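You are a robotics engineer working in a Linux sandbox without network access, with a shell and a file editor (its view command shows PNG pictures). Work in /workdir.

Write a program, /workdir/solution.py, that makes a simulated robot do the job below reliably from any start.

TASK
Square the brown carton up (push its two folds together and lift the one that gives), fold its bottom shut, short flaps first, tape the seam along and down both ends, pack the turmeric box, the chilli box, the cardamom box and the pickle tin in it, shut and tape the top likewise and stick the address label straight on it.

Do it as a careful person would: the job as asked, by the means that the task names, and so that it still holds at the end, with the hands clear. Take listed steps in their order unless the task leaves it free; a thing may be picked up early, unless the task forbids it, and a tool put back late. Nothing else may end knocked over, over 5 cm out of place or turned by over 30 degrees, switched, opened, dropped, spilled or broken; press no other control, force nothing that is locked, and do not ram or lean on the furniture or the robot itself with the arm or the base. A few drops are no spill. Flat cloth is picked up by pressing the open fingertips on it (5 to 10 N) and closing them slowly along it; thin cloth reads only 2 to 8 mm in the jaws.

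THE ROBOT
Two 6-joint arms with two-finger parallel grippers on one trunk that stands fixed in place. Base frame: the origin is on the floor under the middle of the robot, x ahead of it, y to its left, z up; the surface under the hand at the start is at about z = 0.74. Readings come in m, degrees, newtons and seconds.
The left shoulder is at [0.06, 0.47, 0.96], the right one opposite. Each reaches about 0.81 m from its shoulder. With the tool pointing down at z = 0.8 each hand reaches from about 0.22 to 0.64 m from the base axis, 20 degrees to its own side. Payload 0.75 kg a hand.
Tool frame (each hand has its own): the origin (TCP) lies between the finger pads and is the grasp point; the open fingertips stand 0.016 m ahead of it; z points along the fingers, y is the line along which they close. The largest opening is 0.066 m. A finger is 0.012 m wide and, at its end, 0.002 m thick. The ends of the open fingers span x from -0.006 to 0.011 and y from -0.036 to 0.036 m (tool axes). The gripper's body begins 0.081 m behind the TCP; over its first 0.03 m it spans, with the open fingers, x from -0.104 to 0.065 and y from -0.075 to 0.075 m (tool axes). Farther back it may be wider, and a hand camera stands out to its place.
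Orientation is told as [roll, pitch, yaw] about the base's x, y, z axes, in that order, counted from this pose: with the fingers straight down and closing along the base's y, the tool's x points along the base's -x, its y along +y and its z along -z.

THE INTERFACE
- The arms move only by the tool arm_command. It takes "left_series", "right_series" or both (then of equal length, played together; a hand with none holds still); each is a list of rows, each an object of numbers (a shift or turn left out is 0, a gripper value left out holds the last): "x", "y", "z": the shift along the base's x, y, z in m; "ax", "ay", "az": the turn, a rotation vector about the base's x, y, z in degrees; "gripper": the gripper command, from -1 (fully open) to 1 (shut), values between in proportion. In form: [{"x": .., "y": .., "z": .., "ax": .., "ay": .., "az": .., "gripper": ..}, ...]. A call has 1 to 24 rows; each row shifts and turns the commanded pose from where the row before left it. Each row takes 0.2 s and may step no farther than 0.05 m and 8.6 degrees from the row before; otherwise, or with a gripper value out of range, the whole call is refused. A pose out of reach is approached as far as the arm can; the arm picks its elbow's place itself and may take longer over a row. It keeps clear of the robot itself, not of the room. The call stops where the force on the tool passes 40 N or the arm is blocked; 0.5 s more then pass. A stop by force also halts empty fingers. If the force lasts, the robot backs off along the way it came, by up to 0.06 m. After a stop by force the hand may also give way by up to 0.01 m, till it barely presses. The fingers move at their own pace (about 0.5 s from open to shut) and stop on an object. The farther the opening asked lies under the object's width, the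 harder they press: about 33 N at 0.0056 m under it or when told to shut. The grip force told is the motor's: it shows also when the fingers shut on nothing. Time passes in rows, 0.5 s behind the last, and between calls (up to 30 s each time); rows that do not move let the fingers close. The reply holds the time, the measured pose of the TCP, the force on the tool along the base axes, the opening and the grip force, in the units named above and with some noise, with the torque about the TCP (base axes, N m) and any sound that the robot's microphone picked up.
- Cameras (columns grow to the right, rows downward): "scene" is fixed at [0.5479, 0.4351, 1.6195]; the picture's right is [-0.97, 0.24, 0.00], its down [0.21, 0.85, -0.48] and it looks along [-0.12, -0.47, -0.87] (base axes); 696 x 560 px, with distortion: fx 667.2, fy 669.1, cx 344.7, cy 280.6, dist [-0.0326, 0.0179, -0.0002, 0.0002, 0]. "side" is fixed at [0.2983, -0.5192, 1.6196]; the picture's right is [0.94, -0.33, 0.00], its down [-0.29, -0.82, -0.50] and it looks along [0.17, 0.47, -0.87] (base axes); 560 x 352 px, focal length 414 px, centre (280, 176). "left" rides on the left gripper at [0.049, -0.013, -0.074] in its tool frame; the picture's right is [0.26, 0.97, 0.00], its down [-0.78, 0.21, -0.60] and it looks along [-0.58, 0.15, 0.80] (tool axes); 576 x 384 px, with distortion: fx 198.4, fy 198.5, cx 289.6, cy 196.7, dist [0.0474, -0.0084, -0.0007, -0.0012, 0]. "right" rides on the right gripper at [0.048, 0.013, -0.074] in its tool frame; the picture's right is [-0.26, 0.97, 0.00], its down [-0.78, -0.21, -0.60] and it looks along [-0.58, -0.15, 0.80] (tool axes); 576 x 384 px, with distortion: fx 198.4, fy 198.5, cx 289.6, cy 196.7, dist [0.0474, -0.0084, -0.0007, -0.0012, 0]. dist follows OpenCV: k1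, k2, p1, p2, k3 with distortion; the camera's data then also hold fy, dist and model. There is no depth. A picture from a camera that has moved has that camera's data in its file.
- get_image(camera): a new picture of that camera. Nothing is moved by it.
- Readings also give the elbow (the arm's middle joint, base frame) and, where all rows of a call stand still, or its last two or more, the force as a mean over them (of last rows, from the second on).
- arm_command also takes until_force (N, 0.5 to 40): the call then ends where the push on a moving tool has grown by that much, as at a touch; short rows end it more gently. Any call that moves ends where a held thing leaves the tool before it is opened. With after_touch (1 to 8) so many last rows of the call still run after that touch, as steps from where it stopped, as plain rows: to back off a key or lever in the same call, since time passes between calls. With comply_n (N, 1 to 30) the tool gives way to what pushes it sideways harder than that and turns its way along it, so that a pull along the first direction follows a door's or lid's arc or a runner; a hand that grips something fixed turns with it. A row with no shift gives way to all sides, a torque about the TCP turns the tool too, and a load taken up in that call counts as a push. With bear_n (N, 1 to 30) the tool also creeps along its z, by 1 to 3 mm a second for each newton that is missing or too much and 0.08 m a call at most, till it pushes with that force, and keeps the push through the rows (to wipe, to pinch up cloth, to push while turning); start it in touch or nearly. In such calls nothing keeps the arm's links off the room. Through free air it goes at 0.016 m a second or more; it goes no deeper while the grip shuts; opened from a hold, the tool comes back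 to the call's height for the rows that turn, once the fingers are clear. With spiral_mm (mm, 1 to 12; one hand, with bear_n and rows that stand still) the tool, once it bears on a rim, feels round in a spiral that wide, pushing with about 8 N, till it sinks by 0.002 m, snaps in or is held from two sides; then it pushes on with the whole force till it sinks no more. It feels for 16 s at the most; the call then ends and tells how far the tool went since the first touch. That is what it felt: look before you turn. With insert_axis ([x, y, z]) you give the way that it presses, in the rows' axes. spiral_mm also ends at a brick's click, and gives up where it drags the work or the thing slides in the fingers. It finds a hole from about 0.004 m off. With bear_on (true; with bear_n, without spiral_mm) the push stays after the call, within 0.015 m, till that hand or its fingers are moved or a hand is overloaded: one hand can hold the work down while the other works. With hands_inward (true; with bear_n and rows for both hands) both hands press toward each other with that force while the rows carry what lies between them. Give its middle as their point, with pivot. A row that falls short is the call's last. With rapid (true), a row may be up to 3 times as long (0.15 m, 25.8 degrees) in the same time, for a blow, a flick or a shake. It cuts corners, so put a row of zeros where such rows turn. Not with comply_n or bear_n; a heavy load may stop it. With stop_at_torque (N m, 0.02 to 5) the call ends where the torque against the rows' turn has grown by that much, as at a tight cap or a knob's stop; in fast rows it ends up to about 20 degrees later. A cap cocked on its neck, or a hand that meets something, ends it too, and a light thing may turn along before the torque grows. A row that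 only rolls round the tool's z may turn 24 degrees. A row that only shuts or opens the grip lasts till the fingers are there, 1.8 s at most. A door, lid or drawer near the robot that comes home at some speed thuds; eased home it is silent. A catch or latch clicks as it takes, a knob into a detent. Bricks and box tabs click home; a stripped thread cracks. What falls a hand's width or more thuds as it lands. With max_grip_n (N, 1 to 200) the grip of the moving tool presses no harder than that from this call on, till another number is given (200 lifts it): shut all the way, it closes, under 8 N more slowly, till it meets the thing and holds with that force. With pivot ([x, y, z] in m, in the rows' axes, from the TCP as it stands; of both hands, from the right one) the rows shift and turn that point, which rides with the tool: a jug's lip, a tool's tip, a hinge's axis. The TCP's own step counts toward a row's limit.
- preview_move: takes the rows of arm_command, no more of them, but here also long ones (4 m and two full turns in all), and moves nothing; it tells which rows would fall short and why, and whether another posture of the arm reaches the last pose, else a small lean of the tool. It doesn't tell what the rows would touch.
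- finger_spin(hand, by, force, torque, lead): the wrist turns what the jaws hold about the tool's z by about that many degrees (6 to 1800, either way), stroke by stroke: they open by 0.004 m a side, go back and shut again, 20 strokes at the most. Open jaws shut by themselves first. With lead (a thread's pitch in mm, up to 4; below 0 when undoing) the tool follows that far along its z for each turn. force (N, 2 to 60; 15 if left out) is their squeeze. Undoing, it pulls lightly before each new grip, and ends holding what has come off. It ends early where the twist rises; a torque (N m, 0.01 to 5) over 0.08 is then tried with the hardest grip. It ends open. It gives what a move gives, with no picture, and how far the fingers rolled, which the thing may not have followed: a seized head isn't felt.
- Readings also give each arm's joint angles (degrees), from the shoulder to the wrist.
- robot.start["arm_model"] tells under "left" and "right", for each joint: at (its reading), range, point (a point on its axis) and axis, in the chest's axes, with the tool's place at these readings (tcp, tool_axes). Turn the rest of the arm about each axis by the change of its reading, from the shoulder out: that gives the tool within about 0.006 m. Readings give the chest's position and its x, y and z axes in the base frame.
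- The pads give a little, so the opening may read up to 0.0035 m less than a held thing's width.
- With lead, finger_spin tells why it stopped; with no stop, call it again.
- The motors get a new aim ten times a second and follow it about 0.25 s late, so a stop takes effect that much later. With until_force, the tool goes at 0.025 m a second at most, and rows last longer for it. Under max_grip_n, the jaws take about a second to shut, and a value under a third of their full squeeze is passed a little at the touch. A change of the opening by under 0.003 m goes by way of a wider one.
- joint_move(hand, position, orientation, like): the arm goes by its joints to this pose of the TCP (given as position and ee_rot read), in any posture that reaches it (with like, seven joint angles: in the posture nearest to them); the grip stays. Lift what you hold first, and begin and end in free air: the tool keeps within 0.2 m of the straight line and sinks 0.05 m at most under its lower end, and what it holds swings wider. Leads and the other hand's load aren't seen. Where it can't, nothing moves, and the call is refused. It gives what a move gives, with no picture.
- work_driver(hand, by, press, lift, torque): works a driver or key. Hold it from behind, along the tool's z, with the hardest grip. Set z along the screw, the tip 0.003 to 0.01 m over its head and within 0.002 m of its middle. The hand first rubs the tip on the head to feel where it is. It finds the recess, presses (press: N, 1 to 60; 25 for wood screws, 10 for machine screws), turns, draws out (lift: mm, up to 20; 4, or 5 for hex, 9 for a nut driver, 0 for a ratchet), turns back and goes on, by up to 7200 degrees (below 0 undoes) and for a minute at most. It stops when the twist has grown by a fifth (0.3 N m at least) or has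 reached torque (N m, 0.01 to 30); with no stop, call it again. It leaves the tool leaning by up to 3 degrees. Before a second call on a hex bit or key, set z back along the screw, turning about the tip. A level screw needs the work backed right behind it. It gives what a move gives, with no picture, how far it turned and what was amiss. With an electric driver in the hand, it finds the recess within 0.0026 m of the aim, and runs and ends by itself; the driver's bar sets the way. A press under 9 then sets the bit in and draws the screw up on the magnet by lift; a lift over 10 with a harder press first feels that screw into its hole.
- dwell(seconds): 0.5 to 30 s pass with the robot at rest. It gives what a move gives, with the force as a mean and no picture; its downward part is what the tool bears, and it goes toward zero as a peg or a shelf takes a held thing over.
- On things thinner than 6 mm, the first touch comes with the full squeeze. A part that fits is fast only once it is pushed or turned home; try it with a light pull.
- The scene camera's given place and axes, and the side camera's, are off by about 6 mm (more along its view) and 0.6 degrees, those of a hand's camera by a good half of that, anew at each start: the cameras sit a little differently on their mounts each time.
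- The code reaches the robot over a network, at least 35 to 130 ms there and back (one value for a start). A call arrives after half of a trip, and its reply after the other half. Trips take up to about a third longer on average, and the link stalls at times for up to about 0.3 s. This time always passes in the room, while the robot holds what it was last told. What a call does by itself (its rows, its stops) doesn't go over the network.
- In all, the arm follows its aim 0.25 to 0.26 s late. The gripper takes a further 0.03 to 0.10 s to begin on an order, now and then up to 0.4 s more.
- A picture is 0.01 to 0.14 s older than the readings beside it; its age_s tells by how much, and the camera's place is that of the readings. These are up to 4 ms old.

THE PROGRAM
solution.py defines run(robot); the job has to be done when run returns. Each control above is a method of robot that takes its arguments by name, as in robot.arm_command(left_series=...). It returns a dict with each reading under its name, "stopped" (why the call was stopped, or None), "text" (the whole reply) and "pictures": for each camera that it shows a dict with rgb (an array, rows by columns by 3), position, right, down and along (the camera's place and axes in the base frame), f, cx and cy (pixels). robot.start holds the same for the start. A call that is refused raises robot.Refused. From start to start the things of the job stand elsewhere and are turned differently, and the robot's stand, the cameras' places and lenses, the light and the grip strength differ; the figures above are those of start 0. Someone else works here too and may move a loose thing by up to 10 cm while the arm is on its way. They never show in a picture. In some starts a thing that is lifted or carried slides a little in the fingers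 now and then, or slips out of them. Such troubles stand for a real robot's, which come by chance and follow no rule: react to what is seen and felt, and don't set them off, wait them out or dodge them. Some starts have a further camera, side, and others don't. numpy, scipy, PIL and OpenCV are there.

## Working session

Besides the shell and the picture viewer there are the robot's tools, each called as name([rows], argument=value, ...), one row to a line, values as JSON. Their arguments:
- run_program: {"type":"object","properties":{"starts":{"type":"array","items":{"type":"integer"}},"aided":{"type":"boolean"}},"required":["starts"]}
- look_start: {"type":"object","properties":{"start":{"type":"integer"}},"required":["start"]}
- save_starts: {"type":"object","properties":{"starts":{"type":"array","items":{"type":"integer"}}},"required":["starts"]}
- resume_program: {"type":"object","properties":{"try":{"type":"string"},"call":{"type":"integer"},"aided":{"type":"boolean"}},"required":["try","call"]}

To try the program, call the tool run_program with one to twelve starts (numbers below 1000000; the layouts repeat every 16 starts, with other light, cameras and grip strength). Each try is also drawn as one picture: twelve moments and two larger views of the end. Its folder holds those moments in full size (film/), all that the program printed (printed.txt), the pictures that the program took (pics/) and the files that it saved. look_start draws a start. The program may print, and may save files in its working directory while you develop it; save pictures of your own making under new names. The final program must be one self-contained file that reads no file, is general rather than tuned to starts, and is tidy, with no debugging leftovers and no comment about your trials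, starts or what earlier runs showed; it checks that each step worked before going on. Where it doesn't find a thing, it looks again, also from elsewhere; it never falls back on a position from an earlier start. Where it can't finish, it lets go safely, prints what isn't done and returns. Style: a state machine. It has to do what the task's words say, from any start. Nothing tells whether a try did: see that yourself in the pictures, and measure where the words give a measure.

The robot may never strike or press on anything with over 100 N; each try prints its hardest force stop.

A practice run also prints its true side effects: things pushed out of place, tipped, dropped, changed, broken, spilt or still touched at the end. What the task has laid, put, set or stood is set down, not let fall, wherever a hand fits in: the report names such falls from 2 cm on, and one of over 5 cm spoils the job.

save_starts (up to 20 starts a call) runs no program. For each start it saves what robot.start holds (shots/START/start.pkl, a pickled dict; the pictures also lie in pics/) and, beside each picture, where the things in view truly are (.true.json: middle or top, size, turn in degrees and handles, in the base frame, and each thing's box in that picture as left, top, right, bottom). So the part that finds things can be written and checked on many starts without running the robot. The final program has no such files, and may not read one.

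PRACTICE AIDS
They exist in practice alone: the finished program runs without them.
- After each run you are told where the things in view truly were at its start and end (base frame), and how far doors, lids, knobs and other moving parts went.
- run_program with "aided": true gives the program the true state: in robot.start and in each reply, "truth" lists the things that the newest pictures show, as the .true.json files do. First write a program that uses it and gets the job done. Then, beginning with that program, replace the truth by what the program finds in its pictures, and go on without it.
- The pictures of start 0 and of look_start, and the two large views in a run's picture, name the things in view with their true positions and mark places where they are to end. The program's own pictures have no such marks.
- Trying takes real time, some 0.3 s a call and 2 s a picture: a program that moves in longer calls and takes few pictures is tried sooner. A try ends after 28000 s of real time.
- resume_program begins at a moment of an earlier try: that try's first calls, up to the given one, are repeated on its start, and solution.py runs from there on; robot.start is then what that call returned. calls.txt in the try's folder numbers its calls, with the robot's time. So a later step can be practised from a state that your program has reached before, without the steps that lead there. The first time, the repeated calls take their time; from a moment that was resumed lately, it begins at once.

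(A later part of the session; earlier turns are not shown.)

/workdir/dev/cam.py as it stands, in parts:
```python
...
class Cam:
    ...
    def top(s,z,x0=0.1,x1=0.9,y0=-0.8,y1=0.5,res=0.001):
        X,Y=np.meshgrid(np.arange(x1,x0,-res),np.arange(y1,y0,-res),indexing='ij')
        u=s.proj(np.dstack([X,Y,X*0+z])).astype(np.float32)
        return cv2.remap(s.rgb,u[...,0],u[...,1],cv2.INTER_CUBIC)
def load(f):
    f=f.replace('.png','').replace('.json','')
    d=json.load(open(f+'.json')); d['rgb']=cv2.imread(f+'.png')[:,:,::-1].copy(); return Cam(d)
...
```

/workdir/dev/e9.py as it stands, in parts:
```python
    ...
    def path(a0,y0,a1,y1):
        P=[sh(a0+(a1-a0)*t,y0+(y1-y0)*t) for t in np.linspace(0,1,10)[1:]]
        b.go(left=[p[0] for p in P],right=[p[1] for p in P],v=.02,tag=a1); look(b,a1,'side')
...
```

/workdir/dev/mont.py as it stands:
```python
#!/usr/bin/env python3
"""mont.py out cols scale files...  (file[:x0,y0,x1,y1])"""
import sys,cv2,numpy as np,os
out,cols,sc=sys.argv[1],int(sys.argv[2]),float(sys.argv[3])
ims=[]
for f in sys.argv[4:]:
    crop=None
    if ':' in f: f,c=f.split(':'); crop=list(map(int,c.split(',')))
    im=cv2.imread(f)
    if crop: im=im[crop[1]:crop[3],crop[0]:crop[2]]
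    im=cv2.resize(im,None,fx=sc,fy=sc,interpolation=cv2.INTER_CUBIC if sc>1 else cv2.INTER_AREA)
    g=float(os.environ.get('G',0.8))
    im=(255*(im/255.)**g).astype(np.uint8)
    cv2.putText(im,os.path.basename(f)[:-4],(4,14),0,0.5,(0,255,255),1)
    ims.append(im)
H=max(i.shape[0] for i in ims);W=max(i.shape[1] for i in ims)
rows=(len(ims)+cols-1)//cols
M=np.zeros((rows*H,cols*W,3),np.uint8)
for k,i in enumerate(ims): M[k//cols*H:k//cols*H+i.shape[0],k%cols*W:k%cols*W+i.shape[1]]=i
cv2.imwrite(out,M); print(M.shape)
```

```bash
cd /workdir; cat runs/024*/log.txt | cut -c1-200; echo; cat runs/025*/log.txt | cut -c1-260
```

```text
down l t 18.9 [0.427 0.042 0.745] err [-4  1  3] [-0.  0.  0.] F [-11  11   9] q [ 42  49  74  23  47 -57] w 0.0495  
down r t 18.9 [ 0.431 -0.388  0.744] err [ 0 -1 -1] [-0. -0. -0.] F [2 0 4] q [   3   28  115   26   40 -107] w 0.05  
push l t 21.1 [0.429 0.042 0.745] err [-2  1  3] [-0.  0.  0.] F [-8 10  8] q [ 42  49  74  23  47 -57] w 0.0497  
push r t 21.1 [ 0.433 -0.373  0.744] err [  2 -16  -2] [-0. -0. -1.] F [-7 -9  3] q [   6   29  114   26   40 -104] w 0.05  
30 r t 24.1 [ 0.434 -0.348  0.824] err [  3 -12   0] [-1. -0. -2.] F [-1 -7 -2] q [  -1   23  115   49   58 -124] w 0.05  
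45 l t 25.8 [0.434 0.048 0.747] err [3 7 2] [-0.  0.  1.] F [-1  6  9] q [  34   47   90   78   40 -114] w 0.0499  
45 r t 25.8 [ 0.436 -0.319  0.86 ] err [ 5 -9  3] [-0. -1. -2.] F [-5 -3  2] q [  -2   22  114   60   66 -129] w 0.05  
75 r t 28.2 [ 0.441 -0.253  0.902] err [10 -9  7] [ 1. -0. -3.] F [ 0 -4  3] q [   3   25  114   77   74 -134] w 0.0496  
90 l t 29.8 [0.427 0.044 0.749] err [-4  3 -6] [0. 1. 1.] F [0 0 1] q [  33   48   93   90   44 -125] w 0.05  
90 r t 29.8 [ 0.436 -0.207  0.905] err [ 5 -4  4] [-0. -1. -2.] F [-4 -3 -1] q [  10   24  113   81   70 -133] w 0.0498  
LOOK 90  bbf=0 bw=88 fbf=1 lbf=0 ltf=0 lw=91 rbf=0 rtf=0 rw=91 | brown carton [0.442, -0.082, 0.746] yaw -91.0 tilt 2 
LOOK 90b  bbf=0 bw=87 fbf=1 lbf=0 ltf=0 lw=92 rbf=0 rtf=0 rw=92 | brown carton [0.443, -0.082, 0.746] yaw -91.0 tilt 2 
10 l t 32.9 [0.428 0.038 0.807] err [-3  1 -4] [0. 1. 1.] F [ 7 -3 -8] q [  31   44   96  101   53 -134] w 0.05  
10 r t 32.9 [ 0.435 -0.204  0.884] err [ 4 -1 -4] [-1.  1. -2.] F [1 0 2] q [  10   30  113   85   74 -139] w 0.0498  
LOOK 10  bbf=0 bw=75 fbf=1 lbf=0 ltf=0 lw=104 rbf=0 rtf=0 rw=104 | brown carton [0.443, -0.08, 0.775] yaw -91.0 tilt 16 
20 l t 34.5 [0.43  0.027 0.849] err [-1  1 -3] [0. 1. 1.] F [ 3 -1 -1] q [  31   44   97  111   63 -140] w 0.05  
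20 r t 34.5 [ 0.436 -0.206  0.884] err [ 5 -3 -4] [-0.  1. -2.] F [-2 -1  3] q [   9   33  113   89   78 -142] w 0.0498  
LOOK 20  bbf=0 bw=67 fbf=1 lbf=0 ltf=0 lw=112 rbf=0 rtf=0 rw=112 | brown carton [0.445, -0.084, 0.796] yaw -92.0 tilt 27 
30 l t 35.9 [0.432 0.008 0.887] err [ 1 -1 -3] [0. 1. 1.] F [ 0  2 -4] q [  32   44   94  116   67 -140] w 0.05  
30 r t 35.9 [ 0.436 -0.205  0.884] err [ 5 -2 -4] [-0.  1. -2.] F [-6 -1  4] q [   8   36  113   92   83 -145] w 0.0498  
LOOK 30  bbf=0 bw=58 fbf=1 lbf=0 ltf=0 lw=121 rbf=0 rtf=0 rw=121 | brown carton [0.444, -0.092, 0.815] yaw -93.0 tilt 37 
45 l t 37.8 [ 0.433 -0.031  0.937] err [ 2  0 -3] [-0.  1.  1.] F [-1  1 -4] q [  36   40   89  116   61 -132] w 0.0499  
45 r t 37.8 [ 0.437 -0.205  0.884] err [ 6 -2 -4] [-0.  1. -2.] F [-5 -1  4] q [   8   36  113   92   83 -145] w 0.0498  
LOOK 45  bbf=0 bw=45 fbf=1 lbf=0 ltf=0 lw=134 rbf=0 rtf=0 rw=134 | brown carton [0.443, -0.107, 0.841] yaw -96.0 tilt 53 
sq l t 39.0 [ 0.437 -0.034  0.938] err [ 6  3 -2] [-0.  1.  2.] F [-8 12  4] q [  36   41   88  116   61 -131] w 0.0499  
sq r t 39.0 [ 0.441 -0.206  0.883] err [10 -9 -5] [-0.  1. -3.] F [-6 -6  2] q [   8   36  113   93   82 -146] w 0.0498  
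LOOK sq  bbf=0 bw=45 fbf=1 lbf=0 ltf=0 lw=135 rbf=0 rtf=0 rw=135 | brown carton [0.448, -0.108, 0.841] yaw -95.0 tilt 54 
r45 l t 41.9 [ 0.438 -0.027  0.987] err [ 9  3 -1] [1. 1. 3.] F [-8  9  2] q [ 34  36  85 109  62 -78] w 0.0499  
r45 r t 41.9 [ 0.402 -0.199  0.948] err [11 -9 -3] [-2.  1. -3.] F [ 6 -4 -7] q [ 10  23 119  90  83 -94] w 0.0499  
LOOK r45  bbf=0 bw=45 fbf=1 ftf=0 lbf=0 ltf=0 lw=135 rbf=0 rtf=0 rw=135 | brown carton [0.374, -0.103, 0.909] yaw -136.0 tilt 64 
r90 l t 44.2 [ 0.447 -0.026  0.968] err [11  4 -2] [2. 1. 3.] F [-6  6  3] q [ 33  41  83 110  66 -36] w 0.0499  
r90 r t 44.2 [ 0.386 -0.195  0.966] err [ 3 -5 -4] [-2.  1. -0.] F [-1 -4 -6] q [ 11  22 119  89  87 -48] w 0.0499  
LOOK r90  bbf=0 bw=45 fbf=1 ftf=0 lbf=0 ltf=0 lw=135 rbf=0 rtf=0 rw=135 | brown carton [0.34, -0.097, 0.96] yaw -145.0 tilt 92 
down l t 46.0 [ 0.443 -0.026  0.886] err [ 7  4 -3] [2. 1. 2.] F [-5  5  4] q [ 33  51  82 114  69 -44] w 0.05  
down r t 46.0 [ 0.387 -0.192  0.888] err [ 3 -1 -1] [-2.  1. -0.] F [-5 -2  5] q [ 11  36 117  90  88 -60] w 0.0502  
LOOK down  bbf=0 bw=45 fbf=1 ftf=0 lbf=0 ltf=0 lw=134 rbf=0 rtf=0 rw=134 | brown carton [0.346, -0.088, 0.876] yaw -149.0 tilt 90 
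20 l t 48.3 [0.39  0.003 0.886] err [-1 -2 -1] [2. 1. 1.] F [ 7 -4 -5] q [ 34  44  98 118  73 -54] w 0.05  
20 r t 48.3 [ 0.431 -0.224  0.884] err [ 2  1 -3] [-1.  0. -0.] F [-7  0  4] q [  5  40 108  85  91 -55] w 0.0499  
LOOK 20  bbf=0 btf=0 bw=83 fbf=1 ftf=0 lw=96 rbf=0 rtf=0 rw=96 | brown carton [0.396, -0.033, 0.876] yaw -137.0 tilt 90 
3 l t 49.9 [0.355 0.01  0.888] err [-1 -2  1] [2. 1. 1.] F [ 6 -3 -5] q [ 36  40 107 121  74 -59] w 0.05  
3 r t 49.9 [ 0.466 -0.231  0.884] err [ 3  1 -3] [-2.  1. -0.] F [-8  0  4] q [  4  44  99  84  92 -49] w 0.0499  
LOOK 3  bbf=0 btf=0 bw=85 fbf=1 ftf=0 lw=94 rbf=0 rtf=0 rw=94 | brown carton [0.408, -0.037, 0.876] yaw -130.0 tilt 90 
LOOK rel  bbf=0 btf=0 bw=85 fbf=1 ftf=0 lw=94 rbf=0 rtf=0 rw=94 | brown carton [0.408, -0.037, 0.876] yaw -130.0 tilt 90 

LOOK Krel  bbf=37 bw=91 fbf=27 lbf=86 ltf=0 lw=89 rbf=91 rtf=0 rw=89 | brown carton [0.313, -0.102, 0.876] yaw -79.0 tilt 90 
both l t 172.3 [ 0.373 -0.057  0.951] err [-18 -11  22] [-2. -0. -1.] F [-6  0 14] q [ 50  26  86  54  32 -65] w 0.0651  
both r t 172.3 [ 0.421 -0.131  0.946] err [15 -6 17] [ 1. -3. -2.] F [10  0 12] q [  25   19   98   55   62 -103] w 0.0658  
LOOK both  bbf=54 btf=0 bw=88 fbf=60 lbf=88 ltf=0 lw=91 rbf=91 rw=91 | brown carton [0.301, -0.094, 0.876] yaw -97.0 tilt 90 
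hold l t 175.6 [ 0.369 -0.012  0.945] err [-13 -10  34] [-3. -1. -1.] F [-7  8 22] q [ 46  20  98  67  31 -81] w 0.066  
LOOK held  bbf=37 bw=88 fbf=64 ftf=-5 lbf=87 ltf=0 lw=91 rbf=91 rw=91 | brown carton [0.304, -0.094, 0.876] yaw -99.0 tilt 90 
grip r t 188.4 [ 0.413 -0.53   0.761] err [-1  0 -1] [-0. -0. -0.] F [-1  0  4] q [-11  22 127  12  20 -33] w 0.0216  
lift r t 192.2 [ 0.41  -0.531  0.907] err [-4  0 -5] [0. 0. 0.] F [ 0  0 -9] q [-11   0 120   3  49 -23] w 0.0216  
LOOK lift  bbf=37 bw=89 fbf=64 ftf=-5 lbf=87 ltf=0 lw=90 rbf=91 | brown carton [0.306, -0.094, 0.876] yaw -99.0 tilt 90 | red tape gun [0.453, -0.508, 0.894] yaw 10.0 tilt 24 
    {'name': 'red tape gun', 'centre': [0.453, -0.508, 0.894], 'size': [0.307, 0.125, 0.058], 'yaw': 10.0, 'tilt': 24, 'foot_top_z': [0.806, 0.983], 'handles': [[0.372, -0.54, 0.932]]}
pre r t 203.8 [ 0.43  -0.244  0.898] err [ 1 -1  5] [ 0.  0. -0.] F [ 8  2 -4] q [  18  -16  139   -1  -20 -152] w 0.0216  
LOOK pre  bbf=37 bw=89 fbf=64 ftf=-6 lbf=87 ltf=0 lw=90 rbf=91 | brown carton [0.306, -0.094, 0.876] yaw -99.0 tilt 90 | red tape gun [0.467, -0.341, 1.004] yaw 55.0 tilt 112 
    {'name': 'red tape gun', 'centre': [0.467, -0.341, 1.004], 'size': [0.307, 0.125, 0.058], 'yaw': 55.0, 'tilt': 112, 'foot_top_z': [0.84, 1.168], 'handles': [[0.434, -0.369, 1.089]]}
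wall r t 206.4 [ 0.422 -0.215  0.89 ] err [-1 -4 -3] [-1.  1.  0.] F [-6 -4 -3] q [  26  -14  139   17  -21 -168] w 0.0216  
LOOK wall  bbf=37 bw=89 fbf=64 ftf=-6 lbf=87 ltf=0 lw=90 rbf=91 | brown carton [0.307, -0.094, 0.876] yaw -99.0 tilt 90 | red tape gun [0.461, -0.311, 0.997] yaw 55.0 tilt 111 
    {'name': 'red tape gun', 'centre': [0.461, -0.311, 0.997], 'size': [0.307, 0.125, 0.058], 'yaw': 55.0, 'tilt': 111, 'foot_top_z': [0.833, 1.162], 'handles': [[0.429, -0.337, 1.082]]}
   LIMIT/JUMP right [ 26. -18. 137.  29. -19. 180.]
up r t 208.6 [ 0.422 -0.206  0.929] err [-1  5  6] [ 2.  1. -0.] F [  3  -2 -11] q [  26  -18  135   23  -15 -172] w 0.0216  
LOOK up  bbf=37 bw=89 fbf=64 ftf=-6 lbf=87 ltf=0 lw=90 rbf=91 | brown carton [0.307, -0.094, 0.876] yaw -99.0 tilt 90 | red tape gun [0.46, -0.307, 1.032] yaw 57.0 tilt 111 
    {'name': 'red tape gun', 'centre': [0.46, -0.307, 1.032], 'size': [0.307, 0.125, 0.058], 'yaw': 57.0, 'tilt': 111, 'foot_top_z': [0.869, 1.196], 'handles': [[0.427, -0.338, 1.116]]}
   LIMIT/JUMP right [ 27. -19. 136.  33. -19. 175.]
edge r t 209.7 [ 0.422 -0.205  0.931] err [  3 -12  -4] [22.  4.  0.] F [  3  -5 -13] q [  26  -18  135   23  -14 -172] w 0.0216  
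LOOK edge  bbf=37 bw=89 fbf=64 ftf=-6 lbf=88 ltf=0 lw=90 rbf=91 | brown carton [0.307, -0.094, 0.876] yaw -99.0 tilt 90 | red tape gun [0.461, -0.306, 1.035] yaw 57.0 tilt 111 
    {'name': 'red tape gun', 'centre': [0.461, -0.306, 1.035], 'size': [0.307, 0.125, 0.058], 'yaw': 57.0, 'tilt': 111, 'foot_top_z': [0.871, 1.198], 'handles': [[0.428, -0.336, 1.118]]}
top r t 210.9 [ 0.42  -0.192  0.939] err [ 14 -67   4] [18.  3.  1.] F [-1 -8 -8] q [  28  -18  135   24  -16 -172] w 0.0216  
LOOK top  bbf=37 bw=89 fbf=64 ftf=-6 lbf=88 ltf=0 lw=90 rbf=91 | brown carton [0.307, -0.094, 0.876] yaw -99.0 tilt 90 | red tape gun [0.458, -0.294, 1.039] yaw 58.0 tilt 112 
    {'name': 'red tape gun', 'centre': [0.458, -0.294, 1.039], 'size': [0.307, 0.125, 0.058], 'yaw': 58.0, 'tilt': 112, 'foot_top_z': [0.876, 1.201], 'handles': [[0.424, -0.328, 1.121]]}
top2 r t 212.0 [ 0.418 -0.186  0.939] err [  27 -140    4] [19.  3.  1.] F [ -2 -10  -9] q [  28  -18  135   25  -16 -172] w 0.0216  
LOOK top2  bbf=37 bw=89 fbf=64 ftf=-6 lbf=88 ltf=0 lw=90 rbf=91 | brown carton [0.307, -0.094, 0.876] yaw -99.0 tilt 90 | red tape gun [0.456, -0.289, 1.04] yaw 59.0 tilt 112 
    {'name': 'red tape gun', 'centre': [0.456, -0.289, 1.04], 'size': [0.307, 0.125, 0.058], 'yaw': 59.0, 'tilt': 112, 'foot_top_z': [0.877, 1.202], 'handles': [[0.423, -0.323, 1.122]]}
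LOOK free  bbf=37 bw=90 fbf=35 lbf=86 ltf=0 lw=89 rbf=91 rw=89 | brown carton [0.319, -0.084, 0.876] yaw -103.0 tilt 90 | red tape gun [0.457, -0.289, 1.041] yaw 59.0 tilt 112 
    {'name': 'red tape gun', 'centre': [0.457, -0.289, 1.041], 'size': [0.307, 0.125, 0.058], 'yaw': 59.0, 'tilt': 112, 'foot_top_z': [0.878, 1.203], 'handles': [[0.424, -0.323, 1.123]]}
top3 r t 215.4 [ 0.418 -0.18   0.94 ] err [  41 -202    5] [19.  2.  2.] F [-3 -8 -6] q [  29  -17  135   25  -17 -172] w 0.0216  
LOOK top3  bbf=37 bw=90 fbf=35 lbf=86 ltf=0 lw=89 rbf=91 rw=89 | brown carton [0.318, -0.084, 0.876] yaw -103.0 tilt 90 | red tape gun [0.457, -0.283, 1.041] yaw 58.0 tilt 113 
    {'name': 'red tape gun', 'centre': [0.457, -0.283, 1.041], 'size': [0.307, 0.125, 0.058], 'yaw': 58.0, 'tilt': 113, 'foot_top_z': [0.879, 1.202], 'handles': [[0.423, -0.317, 1.122]]}
past r t 216.4 [ 0.418 -0.174  0.942] err [  56 -275   14] [15.  1.  2.] F [-2 -8 -8] q [  30  -17  134   26  -18 -172] w 0.0216  
LOOK past  bbf=37 bw=90 fbf=35 lbf=86 ltf=0 lw=89 rbf=91 rw=89 | brown carton [0.317, -0.083, 0.876] yaw -103.0 tilt 90 | red tape gun [0.457, -0.277, 1.041] yaw 59.0 tilt 113 
    {'name': 'red tape gun', 'centre': [0.457, -0.277, 1.041], 'size': [0.307, 0.125, 0.058], 'yaw': 59.0, 'tilt': 113, 'foot_top_z': [0.879, 1.203], 'handles': [[0.423, -0.313, 1.122]]}
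cut r t 218.7 [ 0.422 -0.19   0.896] err [  58 -282    8] [11.  0.  4.] F [0 0 1] q [  28  -12  138   11  -25 -162] w 0.0216  
LOOK cut  bbf=37 bw=90 fbf=35 lbf=86 ltf=0 lw=89 rbf=90 rw=89 | brown carton [0.31, -0.081, 0.876] yaw -104.0 tilt 90 | red tape gun [0.462, -0.286, 1.003] yaw 56.0 tilt 114 
    {'name': 'red tape gun', 'centre': [0.462, -0.286, 1.003], 'size': [0.307, 0.125, 0.058], 'yaw': 56.0, 'tilt': 114, 'foot_top_z': [0.841, 1.165], 'handles': [[0.427, -0.317, 1.086]]}
away r t 220.7 [ 0.418 -0.17   0.951] err [  58 -281   -2] [15.  2.  2.] F [  4  -6 -15] q [  30  -17  133   26  -16 -172] w 0.0216  
LOOK away  bbf=37 bw=90 fbf=35 lbf=86 ltf=0 lw=89 rbf=90 rw=89 | brown carton [0.309, -0.08, 0.876] yaw -105.0 tilt 90 | red tape gun [0.458, -0.275, 1.048] yaw 61.0 tilt 112 
    {'name': 'red tape gun', 'centre': [0.458, -0.275, 1.048], 'size': [0.307, 0.125, 0.058], 'yaw': 61.0, 'tilt': 112, 'foot_top_z': [0.886, 1.209], 'handles': [[0.425, -0.312, 1.129]]}
```

```bash
cd /workdir
ls runs/025*/pics | grep png | tr '\n' ' '; P=runs/025_start0/pics; python3 dev/mont.py v/a.png 3 1.0 $(ls $P/*scene.png | head -3 | sed 's/$/:170,0,600,400/') $(ls $P/*right.png | head -2| sed 's/$/:80,0,510,384/') $(ls $P/*side.png | head -1| sed 's/$/:130,0,560,352/')
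```

```text
125_scene.png 133_scene.png 137_scene.png 145_right.png 152_right.png 153_side.png 154_scene.png 156_side.png 158_side.png 160_side.png 162_side.png 164_side.png 165_left.png 167_scene.png 169_scene.png 171_scene.png 173_scene.png 175_scene.png 176_side.png (800, 1290, 3)
```

View /workdir/v/a.png

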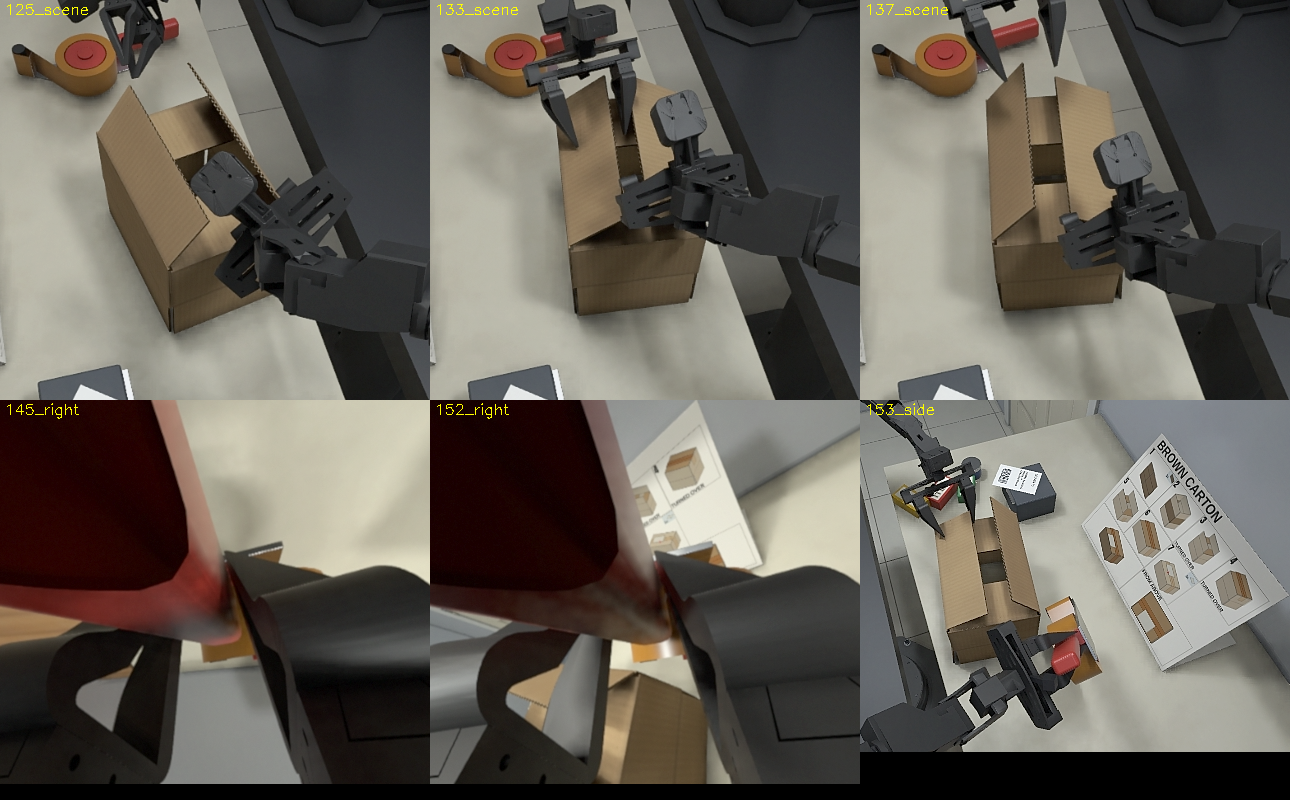

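```bash
cd /workdir; tail -16 runs/020*/log.txt | cut -c1-170; head -5 runs/021*/log.txt | cut -c1-170; grep -n "short\|LOOK" runs/015*/log.txt | tail -12 | cut -c1-170
```

```text
pre r t 108.3 [ 0.453 -0.213  0.981] err [ 0  4 -2] [-0.  3. -0.] F [1 0 3] q [  13   24   82   47   87 -101] w 0.0607  
short l t 112.1 [ 0.39  -0.018  0.91 ] err [0 2 4] [-0.  2. -1.] F [ 2 -2  5] q [ 47  25  95  62  25 -70] w 0.06  
short r t 112.1 [ 0.427 -0.14   0.909] err [-3  6  4] [0. 3. 0.] F [1 3 7] q [  23   29   89   52   73 -105] w 0.0607  
LOOK short  bbf=0 bw=90 fbf=0 lbf=112 ltf=0 lw=89 rbf=109 rtf=0 rw=89 | brown carton [0.33, -0.108, 0.876] yaw -72.0 tilt 90 
hold l t 116.2 [0.423 0.011 0.915] err [ 3 -4 20] [-2.  1. -1.] F [ 1  0 15] q [ 41  25  95  68  29 -80] w 0.0252  
LOOK hold  bbf=0 bw=92 fbf=0 lbf=117 ltf=0 lw=87 rbf=109 rtf=0 rw=87 | brown carton [0.329, -0.111, 0.876] yaw -72.0 tilt 90 
in r t 123.6 [ 0.46  -0.186  0.896] err [0 5 3] [ 1. -0. -1.] F [1 0 6] q [38 20 91 -9 55 26] w 0.0662  
LOOK in  bbf=0 bw=92 fbf=0 lbf=117 ltf=0 lw=87 rbf=120 rtf=0 rw=87 | brown carton [0.33, -0.111, 0.876] yaw -71.0 tilt 90 
LOOK p30  bbf=0 bw=92 fbf=0 lbf=117 ltf=0 lw=87 rbf=137 rtf=0 rw=87 | brown carton [0.329, -0.109, 0.876] yaw -71.0 tilt 90 
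pinch r t 125.8 [ 0.462 -0.19   0.894] err [2 1 1] [ 1. -0. -1.] F [0 0 4] q [37 20 91 -9 55 26] w 0.0063  
LOOK p0  bbf=0 bw=92 fbf=0 lbf=117 ltf=0 lw=87 rbf=172 rtf=0 rw=87 | brown carton [0.329, -0.104, 0.877] yaw -71.0 tilt 90 
LOOK up  bbf=0 btf=0 bw=91 fbf=0 lbf=117 ltf=0 lw=88 rbf=91 rw=88 | brown carton [0.328, -0.104, 0.876] yaw -71.0 tilt 90 
35 r t 133.5 [ 0.335 -0.031  0.99 ] err [-10  10   3] [ 1. -0.  1.] F [ -6 -10   3] q [ 70  14  91 -42  55  73] w 0.0654  
LOOK F  bbf=0 btf=5 bw=92 fbf=16 ftf=-1 lbf=119 ltf=0 lw=87 rbf=91 | brown carton [0.336, -0.1, 0.879] yaw -70.0 tilt 90 
90 r t 135.7 [ 0.372 -0.023  0.935] err [-1  9  6] [ 1. -1.  1.] F [0 3 9] q [ 67  21  91 -46  47  76] w 0.0654  
LOOK F  bbf=0 btf=1 bw=92 fbf=86 ftf=2 lbf=118 ltf=0 lw=87 rbf=91 | brown carton [0.331, -0.104, 0.877] yaw -71.0 tilt 90 
press r t 144.3 [ 0.406 -0.139  0.897] err [ 12 -14 -16] [-1.  1. -1.] F [0 0 4] q [  25   26   96   52   67 -108] w 0.0101  
LOOK out  bbf=-1 bw=92 fbf=0 ftf=1 lbf=76 lw=87 rbf=91 rtf=0 rw=87 | brown carton [0.401, -0.038, 0.879] yaw -74.0 tilt 91 
k1 l t 153.0 [ 0.422 -0.019  0.945] err [ 21  18 -13] [1. 1. 2.] F [17 -5  0] q [ 47  28  76  21  42 -28] w 0.0645  
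LOOK k1  bbf=-1 bw=92 fbf=-34 ftf=1 lbf=72 lw=87 rbf=91 rtf=0 rw=87 | brown carton [0.397, -0.04, 0.877] yaw -73.0 tilt 88 
k2 l t 154.5 [ 0.387 -0.042  0.907] err [-13  -4 -12] [ 1.  2. -1.] F [ 0 -2  8] q [ 51  31  80  24  37 -31] w 0.0658  
3:LOOK 150  bbf=-2 bw=45 fbf=0 lbf=4 ltf=0 lw=135 rbf=0 rtf=0 rw=135 | brown carton [0.351, -0.054, 0.884] yaw -78.0 tilt 89 
6:LOOK 90  bbf=-1 bw=90 fbf=0 lbf=0 ltf=0 lw=89 rbf=1 rtf=0 rw=89 | brown carton [0.317, 0.018, 0.887] yaw -89.0 tilt 91 
7:LOOK rel  bbf=-1 bw=90 fbf=0 lbf=0 ltf=0 lw=89 rbf=0 rtf=0 rw=89 | brown carton [0.32, 0.019, 0.876] yaw -89.0 tilt 90 
10:LOOK 40  bbf=-1 bw=90 fbf=0 lbf=31 ltf=0 lw=89 rbf=30 rtf=0 rw=89 | brown carton [0.325, 0.019, 0.876] yaw -89.0 tilt 90 
13:LOOK 0  bbf=-1 bw=91 fbf=0 lbf=12 ltf=0 lw=88 rbf=11 rtf=0 rw=88 | brown carton [0.319, 0.02, 0.876] yaw -89.0 tilt 90 
16:LOOK 90  bbf=-1 bw=91 fbf=0 lbf=88 ltf=0 lw=88 rbf=88 rtf=0 rw=88 | brown carton [0.322, 0.021, 0.876] yaw -89.0 tilt 90 
19:LOOK 20  bbf=-1 bw=92 fbf=0 lbf=43 ltf=0 lw=88 rbf=43 rtf=0 rw=88 | brown carton [0.32, 0.02, 0.876] yaw -89.0 tilt 90 
22:LOOK 130  bbf=-1 bw=92 fbf=-1 lbf=117 ltf=0 lw=87 rbf=118 rtf=0 rw=87 | brown carton [0.324, 0.022, 0.876] yaw -89.0 tilt 90 
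23:LOOK   bbf=-1 bw=92 fbf=-1 lbf=117 ltf=0 lw=87 rbf=118 rtf=0 rw=87 | brown carton [0.324, 0.022, 0.876] yaw -89.0 tilt 90 
26:LOOK 30  bbf=-1 bw=92 fbf=-1 lbf=61 ltf=0 lw=87 rbf=62 rtf=0 rw=87 | brown carton [0.322, 0.022, 0.876] yaw -89.0 tilt 90 
27:LOOK dw  bbf=-1 bw=92 fbf=-1 lbf=61 ltf=0 lw=87 rbf=62 rtf=0 rw=87 | brown carton [0.322, 0.022, 0.876] yaw -89.0 tilt 90 
```

```bash
cd /workdir
python3 - <<'P'
import sys; sys.path.insert(0,'dev')
from cam import *
ims=[]
for k in range(16):
    c=load(f'shots/{k}/pics/000_scene.png'); res=.0035
    im=c.top(.755,x0=.15,x1=.85,y0=-.8,y1=.5,res=res); im=(255*(im/255.)**.7).astype(np.uint8)
    px=lambda x,y:(int((.5-y)/res),int((.85-x)/res))
    for s in (1,-1): cv2.circle(im,px(.06,s*.47),int(.58/res),(0,255,255),1)
    a=np.radians(32); S=np.array([-np.sin(a),np.cos(a)]); T=np.array([np.cos(a),np.sin(a)])
    cv2.polylines(im,[np.array([px(*(np.array([.42,-.13])+i*.124*S+j*.089*T)) for i,j in ((1,1),(1,-1),(-1,-1),(-1,1))])],True,(255,0,255),1)
    import os
    cv2.putText(im,str(k)+('s' if os.path.exists(f'shots/{k}/pics/000_side.png') else ''),(4,16),0,.6,(255,255,0),2); ims.append(im)
cv2.imwrite('v/a.png',np.vstack([np.hstack(ims[i:i+4]) for i in range(0,16,4)])[:,:,::-1])
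P
```

```text
(no output)
```

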